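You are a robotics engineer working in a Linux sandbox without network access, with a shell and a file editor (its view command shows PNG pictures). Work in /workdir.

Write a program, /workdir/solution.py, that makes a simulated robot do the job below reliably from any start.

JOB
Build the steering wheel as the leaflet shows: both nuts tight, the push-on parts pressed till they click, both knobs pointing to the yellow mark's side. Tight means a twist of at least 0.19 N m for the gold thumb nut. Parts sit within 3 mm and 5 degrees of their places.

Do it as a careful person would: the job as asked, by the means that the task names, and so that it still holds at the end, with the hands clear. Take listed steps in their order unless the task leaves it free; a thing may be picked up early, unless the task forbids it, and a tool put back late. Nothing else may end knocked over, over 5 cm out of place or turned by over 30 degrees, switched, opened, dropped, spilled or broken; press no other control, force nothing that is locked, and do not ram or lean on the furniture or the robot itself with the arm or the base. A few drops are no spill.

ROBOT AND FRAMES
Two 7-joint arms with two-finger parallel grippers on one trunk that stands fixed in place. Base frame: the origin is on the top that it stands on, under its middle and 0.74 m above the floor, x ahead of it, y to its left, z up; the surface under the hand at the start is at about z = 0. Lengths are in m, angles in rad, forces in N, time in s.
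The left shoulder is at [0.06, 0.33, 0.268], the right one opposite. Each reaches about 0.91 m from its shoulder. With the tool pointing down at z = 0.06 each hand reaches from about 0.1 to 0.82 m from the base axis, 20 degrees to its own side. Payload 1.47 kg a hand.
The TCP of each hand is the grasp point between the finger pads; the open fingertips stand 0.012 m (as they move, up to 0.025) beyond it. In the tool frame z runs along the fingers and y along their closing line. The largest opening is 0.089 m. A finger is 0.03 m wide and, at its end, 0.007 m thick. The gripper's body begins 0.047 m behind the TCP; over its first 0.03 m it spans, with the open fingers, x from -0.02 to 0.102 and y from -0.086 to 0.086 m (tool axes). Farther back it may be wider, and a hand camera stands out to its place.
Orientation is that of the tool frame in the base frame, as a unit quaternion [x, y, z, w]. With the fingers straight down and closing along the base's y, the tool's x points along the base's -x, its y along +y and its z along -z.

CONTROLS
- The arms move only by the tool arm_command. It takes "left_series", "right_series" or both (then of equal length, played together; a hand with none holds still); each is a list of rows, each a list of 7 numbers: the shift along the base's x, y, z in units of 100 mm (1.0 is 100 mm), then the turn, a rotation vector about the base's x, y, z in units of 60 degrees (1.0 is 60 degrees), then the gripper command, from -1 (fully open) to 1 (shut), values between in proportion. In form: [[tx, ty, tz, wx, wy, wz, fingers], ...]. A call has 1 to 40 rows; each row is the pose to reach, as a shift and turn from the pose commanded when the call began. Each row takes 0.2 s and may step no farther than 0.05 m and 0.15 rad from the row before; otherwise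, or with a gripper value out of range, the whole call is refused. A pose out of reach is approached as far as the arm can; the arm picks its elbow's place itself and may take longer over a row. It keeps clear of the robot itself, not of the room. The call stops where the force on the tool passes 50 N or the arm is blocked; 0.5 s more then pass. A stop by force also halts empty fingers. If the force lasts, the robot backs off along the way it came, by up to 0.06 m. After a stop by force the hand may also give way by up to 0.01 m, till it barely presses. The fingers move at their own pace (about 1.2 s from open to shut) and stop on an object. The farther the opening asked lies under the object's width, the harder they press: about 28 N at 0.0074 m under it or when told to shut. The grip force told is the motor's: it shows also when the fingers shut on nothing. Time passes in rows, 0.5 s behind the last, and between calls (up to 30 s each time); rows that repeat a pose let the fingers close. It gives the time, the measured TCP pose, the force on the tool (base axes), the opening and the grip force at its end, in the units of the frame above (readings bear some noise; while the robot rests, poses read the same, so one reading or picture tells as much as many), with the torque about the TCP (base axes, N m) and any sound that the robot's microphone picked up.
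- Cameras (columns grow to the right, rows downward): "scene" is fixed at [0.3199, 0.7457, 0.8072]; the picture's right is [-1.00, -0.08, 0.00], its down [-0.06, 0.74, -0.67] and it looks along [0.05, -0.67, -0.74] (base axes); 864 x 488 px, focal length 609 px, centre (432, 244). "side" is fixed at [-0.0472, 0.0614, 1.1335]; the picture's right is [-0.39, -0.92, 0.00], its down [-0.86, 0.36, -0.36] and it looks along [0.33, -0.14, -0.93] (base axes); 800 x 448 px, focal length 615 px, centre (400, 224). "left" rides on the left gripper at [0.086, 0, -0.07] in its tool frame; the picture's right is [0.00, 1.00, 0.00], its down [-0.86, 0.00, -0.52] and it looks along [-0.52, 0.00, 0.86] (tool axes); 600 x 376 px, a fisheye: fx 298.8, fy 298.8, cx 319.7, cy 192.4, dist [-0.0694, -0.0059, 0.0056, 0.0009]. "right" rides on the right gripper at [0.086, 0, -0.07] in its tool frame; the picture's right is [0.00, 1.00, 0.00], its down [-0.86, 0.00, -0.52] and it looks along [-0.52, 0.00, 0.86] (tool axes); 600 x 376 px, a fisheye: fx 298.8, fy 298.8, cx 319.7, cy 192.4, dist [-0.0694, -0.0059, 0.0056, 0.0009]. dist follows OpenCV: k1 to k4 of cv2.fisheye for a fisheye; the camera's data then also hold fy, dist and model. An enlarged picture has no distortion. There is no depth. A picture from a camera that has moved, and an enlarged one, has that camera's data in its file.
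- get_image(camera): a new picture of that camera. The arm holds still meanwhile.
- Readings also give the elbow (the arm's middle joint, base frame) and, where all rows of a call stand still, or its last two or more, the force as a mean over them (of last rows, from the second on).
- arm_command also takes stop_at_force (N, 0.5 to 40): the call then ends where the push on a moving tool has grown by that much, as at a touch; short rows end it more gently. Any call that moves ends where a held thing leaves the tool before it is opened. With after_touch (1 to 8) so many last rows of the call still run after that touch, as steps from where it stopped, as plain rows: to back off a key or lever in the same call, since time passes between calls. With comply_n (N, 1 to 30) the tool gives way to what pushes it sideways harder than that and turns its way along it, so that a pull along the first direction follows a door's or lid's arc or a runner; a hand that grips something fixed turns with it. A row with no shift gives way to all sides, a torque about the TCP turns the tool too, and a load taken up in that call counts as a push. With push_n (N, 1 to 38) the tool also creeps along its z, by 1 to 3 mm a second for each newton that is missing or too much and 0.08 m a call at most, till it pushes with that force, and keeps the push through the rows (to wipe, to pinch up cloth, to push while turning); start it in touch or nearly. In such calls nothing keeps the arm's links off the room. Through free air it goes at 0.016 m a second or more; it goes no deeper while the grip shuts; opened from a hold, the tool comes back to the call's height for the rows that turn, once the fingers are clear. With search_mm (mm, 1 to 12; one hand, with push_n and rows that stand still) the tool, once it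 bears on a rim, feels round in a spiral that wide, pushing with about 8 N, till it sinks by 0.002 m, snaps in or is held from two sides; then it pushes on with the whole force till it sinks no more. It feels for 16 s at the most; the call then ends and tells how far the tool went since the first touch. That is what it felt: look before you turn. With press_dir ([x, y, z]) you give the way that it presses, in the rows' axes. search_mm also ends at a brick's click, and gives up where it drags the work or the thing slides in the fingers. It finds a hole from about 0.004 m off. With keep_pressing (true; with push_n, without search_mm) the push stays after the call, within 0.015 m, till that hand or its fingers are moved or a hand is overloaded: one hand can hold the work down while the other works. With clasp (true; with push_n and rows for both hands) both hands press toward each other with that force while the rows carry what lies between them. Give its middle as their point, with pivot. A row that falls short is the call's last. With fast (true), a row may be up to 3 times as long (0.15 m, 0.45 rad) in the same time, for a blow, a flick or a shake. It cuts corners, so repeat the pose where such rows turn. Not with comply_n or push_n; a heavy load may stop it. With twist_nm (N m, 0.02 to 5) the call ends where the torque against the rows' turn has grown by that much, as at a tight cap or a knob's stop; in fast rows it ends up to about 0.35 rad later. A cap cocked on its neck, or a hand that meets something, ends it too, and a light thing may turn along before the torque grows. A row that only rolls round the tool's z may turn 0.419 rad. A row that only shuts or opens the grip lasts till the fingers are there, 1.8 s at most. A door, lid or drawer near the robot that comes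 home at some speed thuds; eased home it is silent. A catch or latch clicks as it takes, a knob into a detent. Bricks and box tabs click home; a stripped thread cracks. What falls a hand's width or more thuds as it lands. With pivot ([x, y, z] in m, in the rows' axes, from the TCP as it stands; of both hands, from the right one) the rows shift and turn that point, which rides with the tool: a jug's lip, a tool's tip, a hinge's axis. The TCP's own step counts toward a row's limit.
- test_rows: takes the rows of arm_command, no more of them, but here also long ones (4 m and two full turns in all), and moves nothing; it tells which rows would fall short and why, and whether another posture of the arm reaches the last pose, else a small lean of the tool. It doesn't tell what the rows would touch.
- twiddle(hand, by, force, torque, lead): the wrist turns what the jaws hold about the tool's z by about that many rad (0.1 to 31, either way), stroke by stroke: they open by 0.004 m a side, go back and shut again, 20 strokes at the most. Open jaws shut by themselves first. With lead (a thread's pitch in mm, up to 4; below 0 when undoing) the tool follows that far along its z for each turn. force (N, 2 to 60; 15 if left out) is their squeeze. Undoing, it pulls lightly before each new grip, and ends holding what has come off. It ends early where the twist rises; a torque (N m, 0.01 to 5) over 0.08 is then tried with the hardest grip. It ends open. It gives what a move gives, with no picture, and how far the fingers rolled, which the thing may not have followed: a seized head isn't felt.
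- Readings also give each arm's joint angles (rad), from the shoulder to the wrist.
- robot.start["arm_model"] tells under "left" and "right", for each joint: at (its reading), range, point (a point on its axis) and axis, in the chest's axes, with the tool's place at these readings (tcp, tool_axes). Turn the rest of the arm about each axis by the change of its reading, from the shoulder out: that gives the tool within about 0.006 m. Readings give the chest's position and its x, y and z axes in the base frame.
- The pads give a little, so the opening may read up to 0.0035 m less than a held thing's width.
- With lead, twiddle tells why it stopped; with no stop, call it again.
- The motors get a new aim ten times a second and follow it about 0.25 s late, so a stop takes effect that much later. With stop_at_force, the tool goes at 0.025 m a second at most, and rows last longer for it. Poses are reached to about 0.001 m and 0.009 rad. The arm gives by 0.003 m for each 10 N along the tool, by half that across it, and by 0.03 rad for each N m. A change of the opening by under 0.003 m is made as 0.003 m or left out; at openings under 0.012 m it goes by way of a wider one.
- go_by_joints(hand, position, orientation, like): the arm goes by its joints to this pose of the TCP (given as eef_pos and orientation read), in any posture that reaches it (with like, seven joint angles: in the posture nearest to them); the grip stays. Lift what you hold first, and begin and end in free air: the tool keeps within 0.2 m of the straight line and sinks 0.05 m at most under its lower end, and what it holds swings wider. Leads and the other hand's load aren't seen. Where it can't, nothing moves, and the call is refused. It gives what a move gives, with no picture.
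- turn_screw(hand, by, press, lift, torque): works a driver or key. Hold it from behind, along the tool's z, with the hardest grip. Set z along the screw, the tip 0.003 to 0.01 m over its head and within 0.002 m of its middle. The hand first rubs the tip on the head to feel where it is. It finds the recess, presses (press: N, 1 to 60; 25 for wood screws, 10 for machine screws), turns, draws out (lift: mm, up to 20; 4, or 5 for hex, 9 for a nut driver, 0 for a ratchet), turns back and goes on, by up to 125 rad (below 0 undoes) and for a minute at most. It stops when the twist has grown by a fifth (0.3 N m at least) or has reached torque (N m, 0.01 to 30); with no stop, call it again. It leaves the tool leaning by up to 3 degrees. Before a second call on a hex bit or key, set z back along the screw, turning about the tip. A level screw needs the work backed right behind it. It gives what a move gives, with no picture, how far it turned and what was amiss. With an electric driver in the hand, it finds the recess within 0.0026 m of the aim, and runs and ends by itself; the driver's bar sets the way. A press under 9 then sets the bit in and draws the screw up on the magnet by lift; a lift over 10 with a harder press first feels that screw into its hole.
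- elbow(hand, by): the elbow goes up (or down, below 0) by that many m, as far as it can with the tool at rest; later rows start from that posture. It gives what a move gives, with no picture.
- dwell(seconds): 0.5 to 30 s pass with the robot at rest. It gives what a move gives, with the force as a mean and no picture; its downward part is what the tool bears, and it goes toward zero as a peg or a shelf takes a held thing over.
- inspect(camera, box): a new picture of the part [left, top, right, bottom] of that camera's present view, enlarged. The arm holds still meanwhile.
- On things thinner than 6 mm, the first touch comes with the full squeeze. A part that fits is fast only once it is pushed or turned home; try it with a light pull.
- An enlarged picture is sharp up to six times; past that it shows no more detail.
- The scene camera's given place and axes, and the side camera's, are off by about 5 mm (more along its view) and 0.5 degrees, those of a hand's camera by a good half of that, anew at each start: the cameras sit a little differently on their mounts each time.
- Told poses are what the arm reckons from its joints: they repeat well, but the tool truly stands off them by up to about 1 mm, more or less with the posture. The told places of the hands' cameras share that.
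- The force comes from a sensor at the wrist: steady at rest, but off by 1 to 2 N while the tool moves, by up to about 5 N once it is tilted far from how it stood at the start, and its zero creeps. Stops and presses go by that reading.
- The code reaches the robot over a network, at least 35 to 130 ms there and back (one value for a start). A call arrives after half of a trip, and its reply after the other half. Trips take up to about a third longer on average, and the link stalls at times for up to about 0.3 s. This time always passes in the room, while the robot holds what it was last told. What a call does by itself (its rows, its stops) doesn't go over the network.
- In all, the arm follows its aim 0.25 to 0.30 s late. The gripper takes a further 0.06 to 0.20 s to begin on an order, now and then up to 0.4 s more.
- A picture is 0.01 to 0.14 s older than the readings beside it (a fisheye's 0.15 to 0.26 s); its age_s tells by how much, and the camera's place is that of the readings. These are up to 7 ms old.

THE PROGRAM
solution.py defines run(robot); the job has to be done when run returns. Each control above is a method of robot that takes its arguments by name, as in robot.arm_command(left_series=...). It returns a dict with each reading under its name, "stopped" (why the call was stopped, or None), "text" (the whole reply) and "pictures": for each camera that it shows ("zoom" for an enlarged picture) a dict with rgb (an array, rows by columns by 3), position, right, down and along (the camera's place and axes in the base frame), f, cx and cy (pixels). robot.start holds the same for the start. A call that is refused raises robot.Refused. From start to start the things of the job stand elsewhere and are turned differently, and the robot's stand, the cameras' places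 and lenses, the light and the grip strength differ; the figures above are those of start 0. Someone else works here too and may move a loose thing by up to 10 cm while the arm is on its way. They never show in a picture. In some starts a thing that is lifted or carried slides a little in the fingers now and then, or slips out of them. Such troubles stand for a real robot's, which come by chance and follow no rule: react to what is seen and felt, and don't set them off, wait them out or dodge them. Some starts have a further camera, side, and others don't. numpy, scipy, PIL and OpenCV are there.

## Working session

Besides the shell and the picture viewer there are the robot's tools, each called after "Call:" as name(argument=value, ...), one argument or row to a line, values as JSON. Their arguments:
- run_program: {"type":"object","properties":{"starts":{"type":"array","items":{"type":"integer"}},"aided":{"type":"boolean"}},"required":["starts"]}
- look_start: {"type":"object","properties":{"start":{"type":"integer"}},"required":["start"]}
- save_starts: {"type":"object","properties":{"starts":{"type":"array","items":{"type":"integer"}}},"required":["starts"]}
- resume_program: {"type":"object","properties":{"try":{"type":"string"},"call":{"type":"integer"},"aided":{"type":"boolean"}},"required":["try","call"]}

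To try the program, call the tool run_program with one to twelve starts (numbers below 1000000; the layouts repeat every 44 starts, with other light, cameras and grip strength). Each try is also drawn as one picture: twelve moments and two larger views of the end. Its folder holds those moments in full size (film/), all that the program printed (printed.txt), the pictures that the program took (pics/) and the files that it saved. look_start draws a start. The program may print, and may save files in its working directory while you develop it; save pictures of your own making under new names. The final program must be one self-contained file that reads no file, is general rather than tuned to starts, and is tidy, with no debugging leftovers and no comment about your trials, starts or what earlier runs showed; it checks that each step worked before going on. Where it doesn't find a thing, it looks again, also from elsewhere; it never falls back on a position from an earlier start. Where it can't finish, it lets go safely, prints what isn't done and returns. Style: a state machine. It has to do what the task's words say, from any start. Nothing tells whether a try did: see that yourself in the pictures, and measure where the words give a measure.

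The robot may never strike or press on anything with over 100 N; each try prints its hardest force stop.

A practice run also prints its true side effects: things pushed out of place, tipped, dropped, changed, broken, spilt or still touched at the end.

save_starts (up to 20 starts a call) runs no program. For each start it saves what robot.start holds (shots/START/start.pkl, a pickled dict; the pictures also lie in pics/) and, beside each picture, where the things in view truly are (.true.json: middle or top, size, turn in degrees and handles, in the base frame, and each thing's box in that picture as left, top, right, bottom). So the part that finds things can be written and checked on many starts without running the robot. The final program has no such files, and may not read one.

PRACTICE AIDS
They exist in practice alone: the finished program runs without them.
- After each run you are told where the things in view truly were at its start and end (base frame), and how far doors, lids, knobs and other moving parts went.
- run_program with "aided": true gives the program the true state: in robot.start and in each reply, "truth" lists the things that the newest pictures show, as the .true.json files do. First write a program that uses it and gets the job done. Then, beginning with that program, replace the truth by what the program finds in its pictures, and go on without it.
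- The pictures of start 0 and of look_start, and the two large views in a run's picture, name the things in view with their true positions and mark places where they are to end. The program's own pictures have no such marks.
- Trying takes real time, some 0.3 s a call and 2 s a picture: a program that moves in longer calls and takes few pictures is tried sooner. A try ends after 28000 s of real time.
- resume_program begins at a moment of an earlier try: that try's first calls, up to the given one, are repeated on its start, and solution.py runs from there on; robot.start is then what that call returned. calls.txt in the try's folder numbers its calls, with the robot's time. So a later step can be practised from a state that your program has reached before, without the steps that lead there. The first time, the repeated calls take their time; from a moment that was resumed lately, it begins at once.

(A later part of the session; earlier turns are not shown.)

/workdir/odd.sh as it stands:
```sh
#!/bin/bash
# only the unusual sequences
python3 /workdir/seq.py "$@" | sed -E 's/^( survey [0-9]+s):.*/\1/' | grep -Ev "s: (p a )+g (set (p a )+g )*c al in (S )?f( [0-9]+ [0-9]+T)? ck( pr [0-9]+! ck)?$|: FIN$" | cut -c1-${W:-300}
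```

Call:
run_program(
  starts=[49,50,52,55,56,58,59,60,61,62,63,64],
  aided=true,
)

```text
start 49: the program ran to its end; ended at 1061 s after 576 calls; force stops 0; side effects: none; picture: runs/034_start49/film.png
truly, at the start (base frame, m): green circuit board middle [0.331, 0.331, 0.006], turned 11.0 degrees; aluminium face plate middle [0.488, -0.244, 0.008], turned 92.0 degrees; dash display middle [0.375, 0.488, 0.01], turned -115.0 degrees; shift light bar middle [0.571, 0.472, 0.006], turned 22.0 degrees; gold thumb nut middle [0.224, 0.149, 0.008], turned 10.0 degrees; gold thumb nut middle [0.277, -0.134, 0.008], turned -1.0 degrees; orange knob middle [0.669, -0.299, 0.009], turned -105.0 degrees; purple knob middle [0.454, 0.44, 0.009], turned -134.0 degrees; red button cap middle [0.333, -0.192, 0.007], turned 81.0 degrees; yellow button cap middle [0.362, -0.125, 0.007], turned 16.0 degrees; green button cap middle [0.293, -0.206, 0.007], turned -23.0 degrees; blue button cap middle [0.673, -0.185, 0.007], turned 30.0 degrees; red hand grip middle [0.48, 0.322, 0.01], turned 164.0 degrees; red hand grip middle [0.357, -0.314, 0.01], turned 37.0 degrees; carbon wheel plate middle [0.382, 0.08, 0.044], turned -90.0 degrees; leaflet middle [0.673, 0.055, 0.133], turned -90.0 degrees
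truly, at the end (base frame, m): green circuit board middle [0.377, 0.08, 0.056], turned -91.0 degrees; aluminium face plate middle [0.377, 0.08, 0.074], turned -90.0 degrees; dash display middle [0.389, 0.08, 0.062], turned -90.0 degrees; shift light bar middle [0.421, 0.079, 0.062], turned -91.0 degrees; gold thumb nut middle [0.338, 0.146, 0.076], turned 4.0 degrees; gold thumb nut middle [0.337, 0.014, 0.077], turned 8.0 degrees; orange knob middle [0.344, 0.116, 0.08], turned -91.0 degrees; purple knob middle [0.344, 0.046, 0.08], turned -90.0 degrees; red button cap middle [0.414, 0.138, 0.078], turned 81.0 degrees; yellow button cap middle [0.378, 0.138, 0.078], turned -2.0 degrees; green button cap middle [0.413, 0.022, 0.078], turned -10.0 degrees; blue button cap middle [0.377, 0.022, 0.078], turned 103.0 degrees; red hand grip middle [0.379, 0.198, 0.056], turned 90.0 degrees; red hand grip middle [0.377, -0.038, 0.056], turned 89.0 degrees
The steering wheel is built.

start 50: the program ran to its end; ended at 1105 s after 591 calls; force stops 0; side effects: none; picture: runs/034_start50/film.png
truly, at the start (base frame, m): green circuit board middle [0.381, 0.467, 0.006], turned 47.0 degrees; aluminium face plate middle [0.64, -0.299, 0.008], turned -84.0 degrees; dash display middle [0.258, 0.139, 0.01], turned 114.0 degrees; shift light bar middle [0.587, 0.294, 0.006], turned -52.0 degrees; gold thumb nut middle [0.478, 0.236, 0.008], turned -44.0 degrees; gold thumb nut middle [0.324, -0.18, 0.008], turned -97.0 degrees; orange knob middle [0.478, -0.263, 0.009], turned -43.0 degrees; purple knob middle [0.621, 0.36, 0.009], turned 4.0 degrees; red button cap middle [0.321, -0.385, 0.007], turned -148.0 degrees; yellow button cap middle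 [0.433, -0.423, 0.007], turned -63.0 degrees; green button cap middle [0.427, -0.178, 0.007], turned 81.0 degrees; blue button cap middle [0.469, -0.206, 0.007], turned 142.0 degrees; red hand grip middle [0.225, 0.341, 0.01], turned 168.0 degrees; red hand grip middle [0.214, -0.123, 0.01], turned -52.0 degrees; carbon wheel plate middle [0.382, 0.03, 0.044], turned -90.0 degrees; leaflet middle [0.649, 0.026, 0.133], turned -89.0 degrees
truly, at the end (base frame, m): green circuit board middle [0.377, 0.03, 0.056], turned -89.0 degrees; aluminium face plate middle [0.378, 0.03, 0.074], turned -89.0 degrees; dash display middle [0.389, 0.031, 0.062], turned -89.0 degrees; shift light bar middle [0.421, 0.031, 0.062], turned -89.0 degrees; gold thumb nut middle [0.337, 0.095, 0.077], turned -115.0 degrees; gold thumb nut middle [0.339, -0.037, 0.077], turned -117.0 degrees; orange knob middle [0.344, 0.064, 0.08], turned -90.0 degrees; purple knob middle [0.345, -0.006, 0.08], turned -89.0 degrees; red button cap middle [0.412, 0.088, 0.078], turned -42.0 degrees; yellow button cap middle [0.376, 0.088, 0.078], turned 29.0 degrees; green button cap middle [0.415, -0.028, 0.078], turned 86.0 degrees; blue button cap middle [0.379, -0.028, 0.078], turned -173.0 degrees; red hand grip middle [0.375, 0.148, 0.056], turned 92.0 degrees; red hand grip middle [0.38, -0.088, 0.056], turned -89.0 degrees
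The steering wheel is built.

start 52: the program ran to its end; ended at 1091 s after 599 calls; force stops 0; side effects: none; picture: runs/034_start52/film.png
truly, at the start (base frame, m): green circuit board middle [0.27, 0.303, 0.006], turned 140.0 degrees; aluminium face plate middle [0.344, -0.356, 0.008], turned 136.0 degrees; dash display middle [0.513, 0.049, 0.01], turned -60.0 degrees; shift light bar middle [0.73, 0.303, 0.006], turned -99.0 degrees; gold thumb nut middle [0.486, 0.189, 0.008], turned -107.0 degrees; gold thumb nut middle [0.148, -0.081, 0.008], turned -178.0 degrees; orange knob middle [0.511, -0.307, 0.009], turned -71.0 degrees; purple knob middle [0.424, 0.433, 0.009], turned -47.0 degrees; red button cap middle [0.505, -0.203, 0.007], turned 57.0 degrees; yellow button cap middle [0.269, 0.021, 0.007], turned 88.0 degrees; green button cap middle [0.488, -0.486, 0.007], turned 119.0 degrees; blue button cap middle [0.392, -0.547, 0.007], turned 96.0 degrees; red hand grip middle [0.375, 0.144, 0.01], turned -74.0 degrees; red hand grip middle [0.633, -0.393, 0.01], turned -44.0 degrees; carbon wheel plate middle [0.381, -0.07, 0.044], turned -90.0 degrees; leaflet middle [0.672, -0.083, 0.133], turned -90.0 degrees
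truly, at the end (base frame, m): green circuit board middle [0.377, -0.07, 0.056], turned -92.0 degrees; aluminium face plate middle [0.378, -0.07, 0.074], turned -92.0 degrees; dash display middle [0.389, -0.07, 0.062], turned -92.0 degrees; shift light bar middle [0.421, -0.072, 0.062], turned -92.0 degrees; gold thumb nut middle [0.34, -0.003, 0.076], turned 179.0 degrees; gold thumb nut middle [0.336, -0.135, 0.077], turned 139.0 degrees; orange knob middle [0.346, -0.034, 0.08], turned -91.0 degrees; purple knob middle [0.343, -0.104, 0.08], turned -92.0 degrees; red button cap middle [0.416, -0.013, 0.078], turned 107.0 degrees; yellow button cap middle [0.38, -0.012, 0.078], turned 67.0 degrees; green button cap middle [0.412, -0.129, 0.078], turned -153.0 degrees; blue button cap middle [0.376, -0.128, 0.078], turned -146.0 degrees; red hand grip middle [0.382, 0.048, 0.056], turned -92.0 degrees; red hand grip middle [0.374, -0.188, 0.056], turned 88.0 degrees
The steering wheel is built.

start 55: the program ran to its end; ended at 1287 s after 713 calls; force stops 0; side effects: none; picture: runs/034_start55/film.png
truly, at the start (base frame, m): green circuit board middle [0.326, 0.532, 0.006], turned 147.0 degrees; aluminium face plate middle [0.617, -0.29, 0.008], turned 179.0 degrees; dash display middle [0.38, 0.304, 0.01], turned 11.0 degrees; shift light bar middle [0.685, 0.423, 0.006], turned -62.0 degrees; gold thumb nut middle [0.219, 0.239, 0.008], turned 46.0 degrees; gold thumb nut middle [0.301, -0.108, 0.008], turned -103.0 degrees; orange knob middle [0.442, -0.297, 0.009], turned 118.0 degrees; purple knob middle [0.516, 0.295, 0.009], turned 149.0 degrees; red button cap middle [0.376, -0.23, 0.007], turned -26.0 degrees; yellow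 button cap middle [0.121, -0.088, 0.007], turned -4.0 degrees; green button cap middle [0.276, -0.004, 0.007], turned -6.0 degrees; blue button cap middle [0.558, -0.158, 0.007], turned 114.0 degrees; red hand grip middle [0.5, 0.414, 0.01], turned -106.0 degrees; red hand grip middle [0.498, 0.094, 0.01], turned -162.0 degrees; carbon wheel plate middle [0.382, 0.13, 0.044], turned -90.0 degrees; leaflet middle [0.677, 0.125, 0.133], turned -89.0 degrees
truly, at the end (base frame, m): green circuit board middle [0.379, 0.13, 0.056], turned -93.0 degrees; aluminium face plate middle [0.378, 0.131, 0.074], turned -92.0 degrees; dash display middle [0.391, 0.13, 0.062], turned -93.0 degrees; shift light bar middle [0.422, 0.128, 0.062], turned -93.0 degrees; gold thumb nut middle [0.341, 0.198, 0.076], turned 90.0 degrees; gold thumb nut middle [0.335, 0.066, 0.076], turned -140.0 degrees; orange knob middle [0.347, 0.167, 0.08], turned -91.0 degrees; purple knob middle [0.343, 0.097, 0.08], turned -92.0 degrees; red button cap middle [0.416, 0.187, 0.078], turned 72.0 degrees; yellow button cap middle [0.38, 0.189, 0.078], turned 9.0 degrees; green button cap middle [0.411, 0.071, 0.078], turned 21.0 degrees; blue button cap middle [0.375, 0.073, 0.078], turned 125.0 degrees; red hand grip middle [0.383, 0.248, 0.056], turned -93.0 degrees; red hand grip middle [0.373, 0.012, 0.056], turned -93.0 degrees
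The steering wheel is built.

start 56: the program ran to its end; ended at 1158 s after 603 calls; force stops 0; side effects: none; picture: runs/034_start56/film.png
truly, at the start (base frame, m): green circuit board middle [0.368, 0.271, 0.006], turned 92.0 degrees; aluminium face plate middle [0.451, -0.292, 0.008], turned -110.0 degrees; dash display middle [0.197, 0.203, 0.01], turned -21.0 degrees; shift light bar middle [0.438, 0.405, 0.006], turned -46.0 degrees; gold thumb nut middle [0.496, 0.053, 0.008], turned -25.0 degrees; gold thumb nut middle [0.521, -0.012, 0.008], turned 91.0 degrees; orange knob middle [0.564, -0.311, 0.009], turned 156.0 degrees; purple knob middle [0.217, 0.323, 0.009], turned -10.0 degrees; red button cap middle [0.494, -0.13, 0.007], turned 8.0 degrees; yellow button cap middle [0.267, 0.053, 0.007], turned 29.0 degrees; green button cap middle [0.44, -0.161, 0.007], turned 63.0 degrees; blue button cap middle [0.263, -0.038, 0.007], turned -141.0 degrees; red hand grip middle [0.499, 0.502, 0.01], turned 104.0 degrees; red hand grip middle [0.273, -0.304, 0.01], turned -78.0 degrees; carbon wheel plate middle [0.382, 0.03, 0.044], turned -90.0 degrees; leaflet middle [0.665, 0.032, 0.133], turned -91.0 degrees
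truly, at the end (base frame, m): green circuit board middle [0.378, 0.031, 0.056], turned -93.0 degrees; aluminium face plate middle [0.378, 0.03, 0.074], turned -93.0 degrees; dash display middle [0.39, 0.03, 0.062], turned -93.0 degrees; shift light bar middle [0.422, 0.029, 0.062], turned -93.0 degrees; gold thumb nut middle [0.341, 0.098, 0.076], turned -83.0 degrees; gold thumb nut middle [0.335, -0.034, 0.076], turned 36.0 degrees; orange knob middle [0.347, 0.066, 0.08], turned -92.0 degrees; purple knob middle [0.344, -0.004, 0.08], turned -93.0 degrees; red button cap middle [0.417, 0.086, 0.078], turned 51.0 degrees; yellow button cap middle [0.381, 0.088, 0.078], turned 45.0 degrees; green button cap middle [0.412, -0.03, 0.078], turned 90.0 degrees; blue button cap middle [0.376, -0.028, 0.078], turned -174.0 degrees; red hand grip middle [0.383, 0.148, 0.056], turned 87.0 degrees; red hand grip middle [0.373, -0.088, 0.056], turned -92.0 degrees
The steering wheel is built.

start 58: the program ran to its end; ended at 974 s after 463 calls; force stops 0; side effects: none; picture: runs/034_start58/film.png
truly, at the start (base frame, m): green circuit board middle [0.433, 0.203, 0.006], turned 71.0 degrees; aluminium face plate middle [0.405, -0.365, 0.008], turned -117.0 degrees; dash display middle [0.252, 0.287, 0.01], turned -98.0 degrees; shift light bar middle [0.587, 0.339, 0.006], turned -170.0 degrees; gold thumb nut middle [0.126, 0.117, 0.008], turned 69.0 degrees; gold thumb nut middle [0.309, 0.153, 0.008], turned 48.0 degrees; orange knob middle [0.525, -0.356, 0.009], turned 25.0 degrees; purple knob middle [0.437, 0.325, 0.009], turned -137.0 degrees; red button cap middle [0.227, -0.013, 0.007], turned -68.0 degrees; yellow button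 cap middle [0.248, -0.255, 0.007], turned 162.0 degrees; green button cap middle [0.07, -0.203, 0.007], turned -149.0 degrees; blue button cap middle [0.232, -0.41, 0.007], turned 50.0 degrees; red hand grip middle [0.68, 0.278, 0.01], turned -1.0 degrees; red hand grip middle [0.596, -0.528, 0.01], turned -70.0 degrees; carbon wheel plate middle [0.381, -0.07, 0.044], turned -90.0 degrees; leaflet middle [0.653, -0.022, 0.133], turned -97.0 degrees
truly, at the end (base frame, m): green circuit board middle [0.378, -0.07, 0.056], turned -93.0 degrees; aluminium face plate middle [0.378, -0.071, 0.074], turned -93.0 degrees; dash display middle [0.39, -0.071, 0.062], turned -93.0 degrees; shift light bar middle [0.422, -0.072, 0.062], turned 87.0 degrees; gold thumb nut middle [0.335, -0.134, 0.077], turned 39.0 degrees; gold thumb nut middle [0.341, -0.002, 0.076], turned 29.0 degrees; orange knob middle [0.347, -0.034, 0.08], turned -93.0 degrees; purple knob middle [0.343, -0.104, 0.08], turned -93.0 degrees; red button cap middle [0.417, -0.015, 0.078], turned -114.0 degrees; yellow button cap middle [0.391, -0.01, 0.079], turned 169.0 degrees; blue button cap middle [0.232, -0.41, 0.007], turned 50.0 degrees; red hand grip middle [0.68, 0.278, 0.01], turned -1.0 degrees; red hand grip middle [0.596, -0.528, 0.01], turned -70.0 degrees
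Not mounted: yellow cap, green cap, blue cap, hand grip, hand grip

start 59: the program ran to its end; ended at 1113 s after 614 calls; force stops 0; side effects: none; picture: runs/034_start59/film.png
truly, at the start (base frame, m): green circuit board middle [0.249, 0.552, 0.006], turned -45.0 degrees; aluminium face plate middle [0.303, -0.195, 0.008], turned -175.0 degrees; dash display middle [0.461, 0.536, 0.01], turned 128.0 degrees; shift light bar middle [0.64, 0.438, 0.006], turned -3.0 degrees; gold thumb nut middle [0.269, 0.036, 0.008], turned -129.0 degrees; gold thumb nut middle [0.28, 0.26, 0.008], turned -50.0 degrees; orange knob middle [0.313, -0.036, 0.009], turned -21.0 degrees; purple knob middle [0.548, 0.559, 0.009], turned 116.0 degrees; red button cap middle [0.46, -0.07, 0.007], turned 55.0 degrees; yellow button cap middle [0.473, -0.162, 0.007], turned 107.0 degrees; green button cap middle [0.26, -0.32, 0.007], turned -77.0 degrees; blue button cap middle [0.246, -0.045, 0.007], turned 159.0 degrees; red hand grip middle [0.506, 0.137, 0.01], turned 15.0 degrees; red hand grip middle [0.492, -0.309, 0.01], turned -75.0 degrees; carbon wheel plate middle [0.382, 0.13, 0.044], turned -90.0 degrees; leaflet middle [0.666, 0.1, 0.133], turned -92.0 degrees
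truly, at the end (base frame, m): green circuit board middle [0.377, 0.13, 0.056], turned -91.0 degrees; aluminium face plate middle [0.377, 0.13, 0.074], turned -91.0 degrees; dash display middle [0.389, 0.13, 0.062], turned -90.0 degrees; shift light bar middle [0.421, 0.13, 0.062], turned 90.0 degrees; gold thumb nut middle [0.337, 0.064, 0.076], turned -99.0 degrees; gold thumb nut middle [0.338, 0.196, 0.076], turned -78.0 degrees; orange knob middle [0.345, 0.165, 0.08], turned -91.0 degrees; purple knob middle [0.344, 0.095, 0.08], turned -91.0 degrees; red button cap middle [0.414, 0.188, 0.078], turned 39.0 degrees; yellow button cap middle [0.378, 0.188, 0.078], turned 138.0 degrees; green button cap middle [0.413, 0.072, 0.078], turned -4.0 degrees; blue button cap middle [0.377, 0.072, 0.078], turned -157.0 degrees; red hand grip middle [0.379, 0.248, 0.056], turned -91.0 degrees; red hand grip middle [0.377, 0.012, 0.056], turned -91.0 degrees
The steering wheel is built.

start 60: the program ran to its end; ended at 1140 s after 601 calls; force stops 0; side effects: none; picture: runs/034_start60/film.png
truly, at the start (base frame, m): green circuit board middle [0.336, 0.245, 0.006], turned -88.0 degrees; aluminium face plate middle [0.437, -0.448, 0.008], turned -82.0 degrees; dash display middle [0.487, 0.301, 0.01], turned 24.0 degrees; shift light bar middle [0.174, -0.019, 0.006], turned 19.0 degrees; gold thumb nut middle [0.534, 0.024, 0.008], turned 5.0 degrees; gold thumb nut middle [0.187, 0.199, 0.008], turned -85.0 degrees; orange knob middle [0.217, -0.277, 0.009], turned -120.0 degrees; purple knob middle [0.53, 0.138, 0.009], turned -176.0 degrees; red button cap middle [0.331, -0.477, 0.007], turned -76.0 degrees; yellow button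 cap middle [0.535, -0.124, 0.007], turned 112.0 degrees; green button cap middle [0.316, -0.395, 0.007], turned -150.0 degrees; blue button cap middle [0.696, -0.328, 0.007], turned 142.0 degrees; red hand grip middle [0.433, 0.156, 0.01], turned 167.0 degrees; red hand grip middle [0.487, -0.205, 0.01], turned 180.0 degrees; carbon wheel plate middle [0.381, -0.07, 0.044], turned -90.0 degrees; leaflet middle [0.685, -0.07, 0.133], turned -90.0 degrees
truly, at the end (base frame, m): green circuit board middle [0.378, -0.071, 0.056], turned -92.0 degrees; aluminium face plate middle [0.378, -0.071, 0.074], turned -92.0 degrees; dash display middle [0.39, -0.071, 0.062], turned -92.0 degrees; shift light bar middle [0.422, -0.072, 0.062], turned -92.0 degrees; gold thumb nut middle [0.34, -0.003, 0.076], turned 2.0 degrees; gold thumb nut middle [0.336, -0.135, 0.076], turned -113.0 degrees; orange knob middle [0.347, -0.035, 0.08], turned -92.0 degrees; purple knob middle [0.344, -0.105, 0.08], turned -92.0 degrees; red button cap middle [0.416, -0.014, 0.078], turned -52.0 degrees; yellow button cap middle [0.38, -0.013, 0.078], turned 141.0 degrees; green button cap middle [0.412, -0.13, 0.078], turned -139.0 degrees; blue button cap middle [0.376, -0.129, 0.078], turned -146.0 degrees; red hand grip middle [0.382, 0.048, 0.056], turned 88.0 degrees; red hand grip middle [0.374, -0.188, 0.056], turned -92.0 degrees
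The steering wheel is built.

start 61: the program ran to its end; ended at 1153 s after 603 calls; force stops 0; side effects: none; picture: runs/034_start61/film.png
truly, at the start (base frame, m): green circuit board middle [0.473, 0.463, 0.006], turned -61.0 degrees; aluminium face plate middle [0.453, -0.237, 0.008], turned -102.0 degrees; dash display middle [0.257, 0.015, 0.01], turned 39.0 degrees; shift light bar middle [0.215, 0.147, 0.006], turned 137.0 degrees; gold thumb nut middle [0.199, 0.333, 0.008], turned 58.0 degrees; gold thumb nut middle [0.522, -0.075, 0.008], turned -14.0 degrees; orange knob middle [0.342, -0.449, 0.009], turned -45.0 degrees; purple knob middle [0.498, 0.22, 0.009], turned -177.0 degrees; red button cap middle [0.16, -0.008, 0.007], turned -93.0 degrees; yellow button cap middle [0.123, -0.027, 0.007], turned 159.0 degrees; green button cap middle [0.698, -0.23, 0.007], turned 101.0 degrees; blue button cap middle [0.258, -0.388, 0.007], turned 16.0 degrees; red hand grip middle [0.412, 0.265, 0.01], turned -152.0 degrees; red hand grip middle [0.305, -0.224, 0.01], turned -58.0 degrees; carbon wheel plate middle [0.382, 0.03, 0.044], turned -90.0 degrees; leaflet middle [0.663, 0.084, 0.133], turned -89.0 degrees
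truly, at the end (base frame, m): green circuit board middle [0.378, 0.03, 0.056], turned -91.0 degrees; aluminium face plate middle [0.378, 0.03, 0.074], turned -91.0 degrees; dash display middle [0.39, 0.03, 0.062], turned -92.0 degrees; shift light bar middle [0.422, 0.029, 0.062], turned -91.0 degrees; gold thumb nut middle [0.34, 0.097, 0.076], turned 5.0 degrees; gold thumb nut middle [0.336, -0.035, 0.077], turned -31.0 degrees; orange knob middle [0.346, 0.066, 0.08], turned -91.0 degrees; purple knob middle [0.344, -0.004, 0.08], turned -91.0 degrees; red button cap middle [0.415, 0.087, 0.078], turned -32.0 degrees; yellow button cap middle [0.379, 0.088, 0.078], turned -173.0 degrees; green button cap middle [0.412, -0.029, 0.078], turned 87.0 degrees; blue button cap middle [0.376, -0.028, 0.078], turned 47.0 degrees; red hand grip middle [0.381, 0.148, 0.056], turned -91.0 degrees; red hand grip middle [0.375, -0.088, 0.056], turned -91.0 degrees
The steering wheel is built.

start 62: the program ran to its end; ended at 1062 s after 568 calls; force stops 0; side effects: none; picture: runs/034_start62/film.png
truly, at the start (base frame, m): green circuit board middle [0.345, 0.193, 0.006], turned -7.0 degrees; aluminium face plate middle [0.308, -0.295, 0.008], turned 13.0 degrees; dash display middle [0.329, 0.326, 0.01], turned 78.0 degrees; shift light bar middle [0.242, 0.042, 0.006], turned 51.0 degrees; gold thumb nut middle [0.231, -0.133, 0.008], turned 75.0 degrees; gold thumb nut middle [0.485, 0.052, 0.008], turned 11.0 degrees; orange knob middle [0.501, -0.032, 0.009], turned 149.0 degrees; purple knob middle [0.609, 0.175, 0.009], turned -33.0 degrees; red button cap middle [0.262, -0.03, 0.007], turned -51.0 degrees; yellow button cap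 middle [0.175, -0.295, 0.007], turned 16.0 degrees; green button cap middle [0.387, -0.53, 0.007], turned 179.0 degrees; blue button cap middle [0.376, -0.567, 0.007], turned 161.0 degrees; red hand grip middle [0.548, 0.106, 0.01], turned 88.0 degrees; red hand grip middle [0.593, -0.495, 0.01], turned -20.0 degrees; carbon wheel plate middle [0.381, -0.07, 0.044], turned -90.0 degrees; leaflet middle [0.67, -0.156, 0.133], turned -89.0 degrees
truly, at the end (base frame, m): green circuit board middle [0.377, -0.07, 0.056], turned -87.0 degrees; aluminium face plate middle [0.378, -0.07, 0.074], turned -88.0 degrees; dash display middle [0.389, -0.07, 0.062], turned -87.0 degrees; shift light bar middle [0.421, -0.068, 0.062], turned -88.0 degrees; gold thumb nut middle [0.341, -0.138, 0.076], turned 13.0 degrees; gold thumb nut middle [0.335, -0.006, 0.076], turned 58.0 degrees; orange knob middle [0.343, -0.037, 0.08], turned -87.0 degrees; purple knob middle [0.346, -0.107, 0.08], turned -89.0 degrees; red button cap middle [0.411, -0.011, 0.078], turned -79.0 degrees; yellow button cap middle [0.375, -0.012, 0.078], turned 65.0 degrees; green button cap middle [0.416, -0.127, 0.078], turned -172.0 degrees; blue button cap middle [0.38, -0.128, 0.078], turned -75.0 degrees; red hand grip middle [0.373, 0.048, 0.056], turned 92.0 degrees; red hand grip middle [0.383, -0.188, 0.056], turned 92.0 degrees
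The steering wheel is built.

start 63: the program ran to its end; ended at 1224 s after 696 calls; force stops 0; side effects: none; picture: runs/034_start63/film.png
truly, at the start (base frame, m): green circuit board middle [0.479, 0.453, 0.006], turned 44.0 degrees; aluminium face plate middle [0.42, -0.395, 0.008], turned -14.0 degrees; dash display middle [0.248, -0.021, 0.01], turned -27.0 degrees; shift light bar middle [0.163, 0.282, 0.006], turned -117.0 degrees; gold thumb nut middle [0.196, 0.161, 0.008], turned 9.0 degrees; gold thumb nut middle [0.181, -0.204, 0.008], turned -170.0 degrees; orange knob middle [0.253, -0.179, 0.009], turned -178.0 degrees; purple knob middle [0.69, 0.163, 0.009], turned -147.0 degrees; red button cap middle [0.441, -0.267, 0.007], turned -2.0 degrees; yellow button cap middle [0.343, -0.211, 0.007], turned -78.0 degrees; green button cap middle [0.479, 0.067, 0.007], turned -104.0 degrees; blue button cap middle [0.64, -0.38, 0.007], turned 11.0 degrees; red hand grip middle [0.356, 0.214, 0.01], turned 107.0 degrees; red hand grip middle [0.445, -0.193, 0.01], turned -90.0 degrees; carbon wheel plate middle [0.381, -0.02, 0.044], turned -90.0 degrees; leaflet middle [0.647, -0.093, 0.133], turned -96.0 degrees
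truly, at the end (base frame, m): green circuit board middle [0.377, -0.021, 0.056], turned -90.0 degrees; aluminium face plate middle [0.378, -0.02, 0.074], turned -90.0 degrees; dash display middle [0.389, -0.021, 0.062], turned -90.0 degrees; shift light bar middle [0.421, -0.021, 0.062], turned -90.0 degrees; gold thumb nut middle [0.338, 0.046, 0.076], turned 26.0 degrees; gold thumb nut middle [0.338, -0.086, 0.076], turned 136.0 degrees; orange knob middle [0.345, 0.015, 0.08], turned -90.0 degrees; purple knob middle [0.345, -0.055, 0.08], turned -90.0 degrees; red button cap middle [0.414, 0.038, 0.078], turned -1.0 degrees; yellow button cap middle [0.378, 0.038, 0.078], turned -22.0 degrees; green button cap middle [0.413, -0.078, 0.078], turned -135.0 degrees; blue button cap middle [0.377, -0.078, 0.078], turned 40.0 degrees; red hand grip middle [0.378, 0.098, 0.056], turned 90.0 degrees; red hand grip middle [0.377, -0.138, 0.056], turned -90.0 degrees
The steering wheel is built.

start 64: the program ran to its end; ended at 1019 s after 515 calls; force stops 0; side effects: none; picture: runs/034_start64/film.png
truly, at the start (base frame, m): green circuit board middle [0.464, 0.427, 0.006], turned -176.0 degrees; aluminium face plate middle [0.159, -0.097, 0.008], turned -75.0 degrees; dash display middle [0.251, 0.053, 0.01], turned -75.0 degrees; shift light bar middle [0.512, 0.321, 0.006], turned 157.0 degrees; gold thumb nut middle [0.35, 0.259, 0.008], turned -5.0 degrees; gold thumb nut middle [0.494, -0.044, 0.008], turned 98.0 degrees; orange knob middle [0.31, -0.184, 0.009], turned -164.0 degrees; purple knob middle [0.503, 0.24, 0.009], turned 112.0 degrees; red button cap middle [0.552, -0.081, 0.007], turned -101.0 degrees; yellow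 button cap middle [0.318, -0.271, 0.007], turned -130.0 degrees; green button cap middle [0.292, -0.341, 0.007], turned -75.0 degrees; blue button cap middle [0.575, -0.302, 0.007], turned 37.0 degrees; red hand grip middle [0.691, 0.422, 0.01], turned 81.0 degrees; red hand grip middle [0.394, -0.17, 0.01], turned 50.0 degrees; carbon wheel plate middle [0.381, 0.03, 0.044], turned -90.0 degrees; leaflet middle [0.678, 0.074, 0.133], turned -89.0 degrees
truly, at the end (base frame, m): green circuit board middle [0.377, 0.03, 0.056], turned -90.0 degrees; aluminium face plate middle [0.378, 0.03, 0.074], turned -90.0 degrees; dash display middle [0.389, 0.03, 0.062], turned -90.0 degrees; shift light bar middle [0.421, 0.03, 0.062], turned 90.0 degrees; gold thumb nut middle [0.338, 0.096, 0.076], turned -62.0 degrees; gold thumb nut middle [0.338, -0.036, 0.076], turned 117.0 degrees; orange knob middle [0.345, 0.066, 0.08], turned -90.0 degrees; purple knob middle [0.345, -0.004, 0.08], turned -90.0 degrees; red button cap middle [0.415, 0.088, 0.078], turned -77.0 degrees; yellow button cap middle [0.379, 0.088, 0.078], turned -129.0 degrees; green button cap middle [0.414, -0.028, 0.078], turned -71.0 degrees; blue button cap middle [0.378, -0.028, 0.078], turned 51.0 degrees; red hand grip middle [0.378, 0.148, 0.056], turned -90.0 degrees; red hand grip middle [0.377, -0.088, 0.056], turned 90.0 degrees
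The steering wheel is built.
```

```bash
cd /workdir; ./odd.sh $(ls runs | grep ^034); cat lg.sh
```

```text
## 034_start49
 survey 35s
 thumb nut 210s: p a g c al in S- f 18 14 0T ck
 green cap 68s: p a g [grasp] BLK p a FIND <z6 t0/0 e2> p a g c al in f ck pr 20! ck
## 034_start50
 survey 44s
 face plate 64s: p a g c DROP FIND <z8 t0/0 e1> p a g c al in f ck
 thumb nut 177s: p a g c al in S f 16 16 0T ck
 purple knob 73s: p a g c al in S f ck turn ck pr 30! ck
 yellow cap 43s: p a g c al in S f ck pr ck
## 034_start52
 survey 35s
 circuit board 85s: p a FIND <z6 t0/0 e3> p a g set p a g c al in f ck
## 034_start55
 survey 46s
 circuit board 62s: p a g c DROP FIND <z6 t0/0 e2> p a g c al in f ck
 display 75s: p a g c DROP FIND <z10 t0/0 e1> p a g c al in f ck pr 30! ck
 orange knob 131s: p a g c DROP FIND <z9 t180/180 e2> p a g set p a g set p a g c al in f ck pr 30! ck
 hand grip 109s: p a g DROP FIND <z10 t0/0 e1> p a g set p a g c al in f ck pr 20! ck
## 034_start56
 survey 34s
 light bar 81s: p a g set p a g c al in !! f ck pr ck
 display 112s: p a g set p a g c DROP FIND <z10 t0/0 e1> p a g c al in f ck pr 30! ck
 thumb nut 212s: p a g c al in S f 18 14 2T ck
 hand grip 66s: p a FIND <z10 t0/0 e1> p a g c al in f ck pr 30! ck
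## 034_start58
 survey 58s
 thumb nut 185s: p a g c al in S f 18 15 0T ck
 thumb nut 186s: p a g c al in S- al in S f 21 11T ck
 yellow cap: p a g set p a g c al in f ck FIND <z74 t90/35 e6> p a p a p a p NONE FIND <z83 t43/35 e5> p a p a p a p FIN
## 034_start59
 survey 44s
## 034_start60
 survey 47s
 orange knob 94s: p a g set p a g c al in f ck turn ck pr 30! ck
## 034_start61
 survey 50s
 thumb nut 222s: p a g set p a g c al in S f 17 13 2T ck
## 034_start62
 survey 5s
 thumb nut 174s: p a g c al in S- f 19 12T ck
## 034_start63
 survey 37s
 light bar 119s: p a g set p a g set REF REF p a g c al in f ck pr 20! ck
 blue cap 67s: p a FIND <z6 t0/0 e2> p a g c al in S f ck pr 20! ck
 hand grip 79s: p a g c [carry,bring,follow,command,conclude] BLK set p a g c al in S f ck pr 20! ck
## 034_start64
 survey 38s
#!/bin/bash
# lg.sh run pattern-from [n lines] [width]
awk -v p="$2" '$0~p{f=1} f' /workdir/runs/$1/log.txt | sed -E 's/ q\[[^]]*\]//; s/ +/ /g; s/\[ /[/g; s/stopped in row [0-9]+ \([a-z]+ hand\):/STOP/; s/the force on the tool changed.*/touch/; s/; the commanded.*//; s/(left|right) joints allow[^]]*\]//; s/arm_/a/; s/stop_at_force/sf/' | head -${3:-80} | cut -c1-${4:-170}
```

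```bash
cd /workdir && awk '/== PLAN yellow cap/{f=1} f' runs/034_start58/log.txt | cut -c1-230 | head -120
```

```text
== PLAN yellow cap (-58, 0) t821 real 3126
   plan right cost 0.8 turn None open 35 from [-165.1  -15. ] to [ 347.1 -300.8   29.4] [-165.1  -15. ] 3.0s
== APPROACH yellow cap (-58, 0) t821 real 3129
    379 t826 go_b0 r [ 244.6 -256.1  119.2] y-165.1 l-14.8 g49.6 F[-0.2 -0.4  0.5] q[ 0.4 -0.6  0.   2.9  0.   1.1  0.1] 
      recognise #381 sh1.00 su1.00 ev68 yellow cap [ 249.1 -257.     6.5] y0.6 t0.0 ERR [ 1.1 -2.  -0.5] y-161.4 T0
    382 t829 arm_1 r [ 244.5 -254.9  119.2] y-165.0 l-15.0 g34.7 F[-0.2 -0.1  0.7] q[ 0.4 -0.6  0.   2.9  0.   1.1  0.1] 
    383 t830 arm_2 r [ 246.4 -258.2   63.6] y-165.1 l-15.2 g34.7 F[-0.3 -0.2  0.6] q[ 0.3 -0.4  0.   2.9  0.   0.9  0.1] 
      recognise #385 sh1.00 su0.99 ev67 yellow cap [ 249.  -256.8    6.5] y0.5 t0.0 ERR [ 1.  -1.8 -0.5] y-161.5 T0
== GRASP yellow cap (-58, 0) t831 real 3153
    387 t832 arm_1 r [ 246.9 -256.9   55.9] y-165.0 l-15.0 g34.7 F[-0.5 -0.4  0.6] q[ 0.3 -0.4  0.   3.   0.   0.8  0.1] 
    388 t834 arm_7 r [ 246.  -257.2   29.9] y-165.1 l-15.1 g34.7 F[-0.3 -0.2  0.4] q[ 0.3 -0.3  0.   3.   0.   0.7  0.1] {'stop_at_force': 5}
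    389 t836 arm_1 r [ 246.  -257.2   29.9] y-165.0 l-15.0 g18.4 F[-0.4 -0.2  0.6] q[ 0.3 -0.3  0.   3.   0.   0.7  0.1] 
    390 t837 arm_3 r [ 245.8 -257.4   55.3] y-165.0 l-15.0 g18.4 F[-0.2 -0.3  0.4] q[ 0.3 -0.4  0.   3.   0.   0.8  0.1] 
== SET_DOWN yellow cap (-58, 0) t837 real 3167
    392 t840 arm_10 r [ 347.2 -300.7   49.3] y-165.0 l-15.0 g18.4 F[-0.1  0.1  0.5] q[ 0.2 -0.  -0.1  2.7 -0.1  0.8 -0.1] 
    393 t842 arm_9 r [ 348.1 -300.3   29.7] y-165.1 l-15.1 g18.4 F[-0.3  0.2  1. ] q[ 0.2  0.  -0.1  2.7 -0.1  0.7 -0.1] {'stop_at_force': 3} stopped in row 9 (right hand): the force on the tool changed by as much as was asked; th
    394 t844 arm_1 r [ 348.1 -300.3   29.7] y-165.1 l-15.1 g30.9 F[-0.3 -0.1  0.7] q[ 0.2  0.  -0.1  2.7 -0.1  0.7 -0.1] 
    395 t845 arm_4 r [ 347.4 -300.9  119.9] y-165.0 l-15.0 g30.9 F[-0.2 -0.2  0.7] q[ 0.2 -0.2 -0.1  2.6 -0.1  1.  -0.1] 
    396 t846 arm_1 r [ 347.5 -300.9  119.7] y-165.1 l-15.1 g49.6 F[-0.2 -0.2  0.3] q[ 0.2 -0.2 -0.1  2.6 -0.1  1.  -0.1] 
      recognise #398 sh1.00 su0.99 ev67 yellow cap [ 351.4 -301.4    6.5] y0.2 t0.0 ERR [ 1.4 -1.4 -0.5] y-161.8 T0
== PLAN yellow cap (-58, 0) t848 real 3198
   plan right cost 1.6 turn -4.45058959258554 open 35 from [-165.1    0. ] to [381.6 -14.6  98.9] [-152.9   -0. ] 0.2s
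== APPROACH yellow cap (-58, 0) t848 real 3198
    399 t849 go_b0 r [ 351.9 -301.6  117.9] y-164.9 l-0.0 g49.6 F[0.  0.1 0.7] q[ 0.1 -0.4 -0.   2.8 -0.   0.8 -0.2] 
      recognise #401 sh1.00 su0.99 ev65 yellow cap [ 351.2 -301.7    6.5] y1.1 t0.0 ERR [ 1.2 -1.7 -0.5] y-160.9 T0
    402 t852 arm_1 r [ 352.  -301.6  118. ] y-164.9 l-0.0 g34.7 F[-0.1  0.2  0.6] q[ 0.1 -0.4 -0.   2.8 -0.   0.8 -0.2] 
    403 t853 arm_2 r [ 351.6 -301.6   63.5] y-165.1 l-0.1 g34.7 F[0.  0.4 0.6] q[ 0.1 -0.3 -0.   2.9 -0.   0.5 -0.2] 
      recognise #405 sh1.00 su0.98 ev65 yellow cap [ 350.9 -301.4    6.5] y1.0 t0.0 ERR [ 0.9 -1.4 -0.5] y-161.0 T0
== GRASP yellow cap (-58, 0) t854 real 3217
    407 t856 arm_1 r [ 351.  -301.9   54.4] y-164.9 l-0.0 g34.7 F[0.2 0.1 0.7] q[ 0.1 -0.2 -0.   2.9 -0.   0.5 -0.2] 
    408 t858 arm_7 r [ 352.1 -301.6   27.9] y-165.1 l-0.0 g34.7 F[0.2 0.  0.7] q[ 0.1 -0.1 -0.   2.9 -0.   0.4 -0.2] {'stop_at_force': 5}
    409 t859 arm_1 r [ 351.3 -301.5   27.7] y-164.9 l-0.0 g18.4 F[-0.2  0.2  0.7] q[ 0.1 -0.1 -0.   2.9 -0.   0.4 -0.2] 
    410 t860 arm_3 r [ 351.8 -301.3   54.7] y-164.9 l-0.0 g18.4 F[-0.2 -0.1  0.6] q[ 0.1 -0.2 -0.   2.9 -0.   0.5 -0.2] 
== CARRY yellow cap (-58, 0) t860 real 3231
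    412 t865 arm_18 r [381.9 -14.5 117. ] y-152.7 l-0.0 g18.4 F[-0.1 -0.1  0.3] q[ 0.4  0.1  0.4  2.3 -0.1  0.8  0.3] 
== ALIGN yellow cap (-58, 0) t865 real 3244
      pinpoint #414 sh0.35 su0.95 ev362 face plate [379.2 -72.5  73. ] y-92.8 t0.6 ERR [ 1.2 -1.5 -1. ] y0.2 T0
      in_fingers #414 sh0.87 su0.46 ev-4 yellow cap [379.8 -16.3  92.8] y12.2 t0.1 ERR [-2.2 -1.3 -3.2] y-161.8 T0
    415 t868 arm_1 r [384.9 -12.7 119.6] y-152.7 l-0.0 g18.4 F[0.  0.1 0.6] q[ 0.4  0.1  0.4  2.3 -0.1  0.8  0.3] 
      pinpoint #417 sh0.34 su0.93 ev337 face plate [379.  -72.5  73. ] y-92.8 t0.7 ERR [ 1.  -1.5 -1. ] y0.2 T0
      in_fingers #417 sh0.77 su0.51 ev2 yellow cap [382.7 -15.7  94.3] y12.5 t0.1 ERR [-2.3 -2.7 -3.7] y-161.5 T0
    418 t870 arm_1 r [384.3 -11.8 120.4] y-152.7 l-0.0 g18.4 F[ 0.  -0.1  0.6] q[ 0.4  0.1  0.4  2.3 -0.1  0.8  0.3] 
== INSERT yellow cap (-58, 0) t870 real 3266
    419 t873 arm_13 r [385.2 -11.1 104.8] y-152.7 l-0.0 g18.4 F[-0.2  0.   1. ] q[ 0.4  0.1  0.4  2.3 -0.1  0.7  0.4] {'stop_at_force': 3} stopped in row 11 (right hand): the force on the tool changed by as much as was asked; the 
== FASTEN yellow cap (-58, 0) t873 real 3276
    420 t874 arm_1 r [385.  -11.3 104.7] y-153.0 l-0.0 g23.5 F[0.  0.  0.5] q[ 0.4  0.1  0.4  2.3 -0.1  0.7  0.4] 
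    421 t875 arm_1 r [383.8 -11.4 134.2] y-152.9 l-0.0 g23.5 F[-0.5 -0.2  0.5] q[ 0.4  0.1  0.4  2.2 -0.   0.8  0.3] 
    422 t876 arm_1 r [383.9 -11.7 145.1] y-153.0 l-0.0 g23.5 F[0.  0.  0.7] q[ 0.4  0.1  0.4  2.2 -0.   0.9  0.3] 
== CHECK yellow cap (-58, 0) t876 real 3287
    423 t877 arm_1 r [384.1 -11.7 145.2] y-153.0 l-0.0 g49.6 F[0.  0.3 0.6] q[ 0.4  0.1  0.4  2.2 -0.   0.9  0.3] 
      pinpoint #425 sh0.35 su0.89 ev325 face plate [379.1 -72.9  73. ] y-92.9 t0.2 ERR [ 1.1 -1.9 -1. ] y0.1 T0
      settle #425 sh1.00 su0.51 ev1 yellow cap [389.7 -13.6  77.1] y12.3 t0.2 ERR [-1.3 -3.6 -1.9] y-156.7 T35
== FIND yellow cap (-58, 0) t878 real 3296
      settle #426 sh0.13 su0.75 ev112 leaflet [648.3 -65.5 132.7] y-97.0 t55.0 ERR [ -4.7 -43.5  -0.3] y0.0 T0
      recognise #427 sh0.00 su0.00 ev0 yellow cap [ 594.7 -111.1    6.5] y0.0 t180.0 ERR [ 203.7 -101.1  -72.5] y-169.0 T35
      recognise #428 sh0.00 su0.00 ev0 yellow cap [574.2 -93.3   6.5] y0.0 t180.0 ERR [183.2 -83.3 -72.5] y-169.0 T35
      hue fails yellow cap
      hue fails yellow cap
      hue fails yellow cap
      hue fails yellow cap
      hue fails yellow cap
      hue fails yellow cap
      hue fails yellow cap
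      hue fails yellow cap
      hue fails yellow cap
      hue fails yellow cap
      hue fails yellow cap
      hue fails yellow cap
      hue fails yellow cap
      hue fails yellow cap
      hue fails yellow cap
      hue fails yellow cap
      hue fails yellow cap
      hue fails yellow cap
      hue fails yellow cap
      hue fails yellow cap
      hue fails yellow cap
      hue fails yellow cap
      hue fails yellow cap
      hue fails yellow cap
      hue fails yellow cap
      hue fails yellow cap
      hue fails yellow cap
      hue fails yellow cap
      hue fails yellow cap
      hue fails yellow cap
      hue fails yellow cap
      hue fails yellow cap
      hue fails yellow cap
      hue fails yellow cap
      hue fails yellow cap
      hue fails yellow cap
      hue fails yellow cap
      hue fails yellow cap
      hue fails yellow cap
      hue fails yellow cap
      hue fails yellow cap
      hue fails yellow cap
      hue fails yellow cap
      hue fails yellow cap
      hue fails yellow cap
      hue fails yellow cap
      hue fails yellow cap
      hue fails yellow cap
      hue fails yellow cap
      hue fails yellow cap
      hue fails yellow cap
      hue fails yellow cap
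      hue fails yellow cap
      hue fails yellow cap
      hue fails yellow cap
      hue fails yellow cap
      hue fails yellow cap
      hue fails yellow cap
      hue fails yellow cap
      hue fails yellow cap
      hue fails yellow cap
      hue fails yellow cap
      hue fails yellow cap
      hue fails yellow cap
```

```bash
cd /workdir && cat rp.py | head -50; cat ih.py | head -40; ./lg.sh 034_start58 "== FIND yellow" 400 | grep -v "hue fails" | grep -Ev "^ (askew|rests)" | head -90
```

```text
from dev import *
import time
MOD={k.name:k.model for k in KINDS}; MOD.update(wheel=WHEEL,leaflet=LEAFLET,stand=STAND); KN={k.name:k for k in KINDS}
def recs(run):
    out=[]; f=open(f'runs/{run}/fits/all.pkl','rb')
    while True:
        try: r=pickle.load(f); r['run']=run; out.append(r)
        except EOFError: return out
def un(x):
    if isinstance(x,tuple): return Body(MOD[x[0]],x[1]) if x[0] else None
    if isinstance(x,list): return [y for y in map(un,x) if y is not None]
    return KN[x] if isinstance(x,str) else x
def rview(r):
    p=dict(r['cam'],rgb=cv2.imread(f"runs/{r['run']}/fits/{r['call']:04d}.png")[...,::-1])
    return View(p,r['eye']-np.array(p['position']),[Body(hand_model(r['gap']),r['tool'])],r['hue'])
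def redo(r): return getattr(S,r['fn'])(rview(r),*un(r['args']))
def others(r):
    a=un(r['args']); return next((x for x in a if isinstance(x,list)),[])
if __name__=='__main__':
    out=[]
    for a in sys.argv[1:]:
        run,calls=a.split(':'); R=recs(run)
        for c in map(int,calls.split(',')):
            rs=[r for r in R if r['call']==c and r['result'][0]]
            if not rs: out.append(cv2.resize(cv2.imread(glob.glob(f'runs/{run}/pics/{c:03d}_*.png')[0]),(600,600))); continue
            v=rview(rs[0]); out.append(cv2.resize(draw(v,[un(r['result']) for r in rs],others(rs[-1]),1,text=f"{run} {c} {rs[0]['state']}"),(600,600)))
    mont('v/a.png',out,min(3,len(out)))
from rp import *
out=[]
for a in sys.argv[1:]:
    run,calls=a.split(':'); R=recs(run)
    for c in map(int,calls.split(',')):
        r=[r for r in R if r['call']==c][-1]; b=un(r['result'])
        v=rview(r); im=draw(v,[b],[],2,text=None); c0=v.project(b.middle)*2; rr=int((b.model.span+.004)*v.scale(b.middle)*2)
        im=cv2.resize(cv2.getRectSubPix(im,(2*rr,2*rr),(float(c0[0]),float(c0[1]))),(450,450)); cv2.putText(im,f"{run} {c}",(4,16),0,0.5,(0,255,255),1,cv2.LINE_AA); out.append(im)
mont('v/a.png',out,4)
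== FIND yellow cap (-58, 0) t878 real 3296
 settle #426 sh0.13 su0.75 ev112 leaflet [648.3 -65.5 132.7] y-97.0 t55.0 ERR [-4.7 -43.5 -0.3] y0.0 T0
 recognise #427 sh0.00 su0.00 ev0 yellow cap [594.7 -111.1 6.5] y0.0 t180.0 ERR [203.7 -101.1 -72.5] y-169.0 T35
 recognise #428 sh0.00 su0.00 ev0 yellow cap [574.2 -93.3 6.5] y0.0 t180.0 ERR [183.2 -83.3 -72.5] y-169.0 T35
 NOTED yellow cap [389.1 -12.7 74.5] y-84.8 t90.0 ERR [-1.9 -2.7 -4.5] y106.2 T35
== PLAN yellow cap (-58, 0) t878 real 3311
 plan right cost 7.5 turn None open 35 from [-174.8 -0. ] to [225. -0. 30.4] [-144.8 -0. ] 1.4s
== APPROACH yellow cap (-58, 0) t878 real 3313
 430 t887 go_b0 r [389.6 -12.6 185.8] y-174.8 l0.1 g49.6 F[-0.1 0.1 0.3] 
 recognise #432 sh1.00 su0.90 ev51 yellow cap [392.6 -11.9 80.6] y0.6 t15.9 ERR [1.6 -1.9 1.6] y-168.4 T35
== PLAN yellow cap (-58, 0) t888 real 3329
 plan right cost 1.8 turn -6.021385919380436 open 35 from [166.1 -15.9] to [382. -14.9 98.9] [177.1 -0. ] 0.5s
== APPROACH yellow cap (-58, 0) t888 real 3330
 433 t891 go_b0 r [399.3 -12.7 190.8] y166.1 l-15.9 g49.6 F[0. 0.1 0.4] 
 recognise #435 sh1.00 su0.92 ev56 yellow cap [391.2 -12.5 79.5] y-3.2 t35.4 ERR [0.2 -2.5 0.5] y-172.2 T35
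== PLAN yellow cap (-58, 0) t892 real 3339
 plan right cost 3.0 turn 2.9109086438821103 open 35 from [-163.4 -35.4] to [390. -15.3 98.9] [-2.9 -0. ] 0.7s
== APPROACH yellow cap (-58, 0) t892 real 3339
 436 t895 go_b0 r [397.1 -10.6 191.7] y-163.2 l-35.2 g49.6 F[-0.3 -0.5 1. ] 
 recognise #438 sh1.00 su0.85 ev49 yellow cap [381.1 -14.7 68.8] y3.1 t0.0 ERR [-9.9 -4.7 -10.2] y-165.9 T35
== PLAN yellow cap (-58, 0) t896 real 3351
 plan None 24.6s
== FIND yellow cap (-58, 0) t896 real 3375
 settle #439 sh0.00 su0.00 ev0 leaflet [651.7 -86.5 132.7] y-92.9 t55.0 ERR [-1.3 -64.5 -0.3] y4.1 T0
 440 t923 go_b0 r [340.4 -71.9 288.3] y177.2 l20.2 g49.6 F[0.3 0.3 0.4] 
 settle #442 sh0.34 su0.87 ev391 leaflet [650.9 -26.4 132.7] y-97.1 t55.0 ERR [-2.1 -4.4 -0.3] y-0.1 T0
 444 t935 go_b0 r [400.4 -38.9 288.7] y57.2 l20.3 g49.6 F[-0.5 -0.4 0.3] 
 settle #446 sh0.40 su0.74 ev290 leaflet [649.1 -24.4 132.7] y-97.3 t55.0 ERR [-3.9 -2.4 -0.3] y-0.3 T0
 NOTED yellow cap [388.5 -11. 83.4] y-10.6 t42.6 ERR [-2.5 -1. 4.4] y-179.6 T35
== PLAN yellow cap (-58, 0) t936 real 3471
 plan right cost 2.1 turn None open 35 from [-137.4 25. ] to [234.5 8.7 26.7] [-137.4 -17.6] 2.3s
== APPROACH yellow cap (-58, 0) t936 real 3473
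 448 t950 go_b0 r [386. -13.8 197. ] y-137.4 l25.1 g49.6 F[0.2 0.3 0.5] 
 recognise #450 sh1.00 su1.00 ev67 yellow cap [391. -11.6 80.3] y0.7 t33.6 ERR [0. -1.6 1.3] y-168.3 T35
== PLAN yellow cap (-58, 0) t951 real 3503
 plan right cost 3.0 turn 4.506989350910487 open 35 from [-163.5 -33.6] to [390. -15.3 98.9] [-2.9 -0. ] 0.6s
== APPROACH yellow cap (-58, 0) t951 real 3504
 451 t955 go_b0 r [396.7 -10. 193. ] y-163.7 l-33.6 g49.6 F[-0.3 -0.6 1. ] 
 recognise #453 sh1.00 su0.96 ev60 yellow cap [392.6 -11.5 79.7] y-5.1 t40.1 ERR [1.6 -1.5 0.7] y-174.1 T35
 454 t958 a1 r [396.6 -10. 192.8] y-163.7 l-33.6 g34.7 F[-0.3 -0.7 0.7] 
 455 t959 a2 r [399.5 -7.4 136. ] y-162.0 l-40.0 g34.7 F[-0.3 -0.7 0.8] 
 recognise #457 sh1.00 su0.91 ev52 yellow cap [373.2 -17.2 72.4] y-36.5 t68.3 ERR [-17.8 -7.2 -6.6] y154.5 T35
== PLAN yellow cap (-58, 0) t960 real 3526
```

```bash
cd /workdir && python3 rp.py 034_start58:414,417,425 && python3 -c "
import cv2; print(cv2.imread('v/a.png').shape)"
```

```text
(600, 1800, 3)
```

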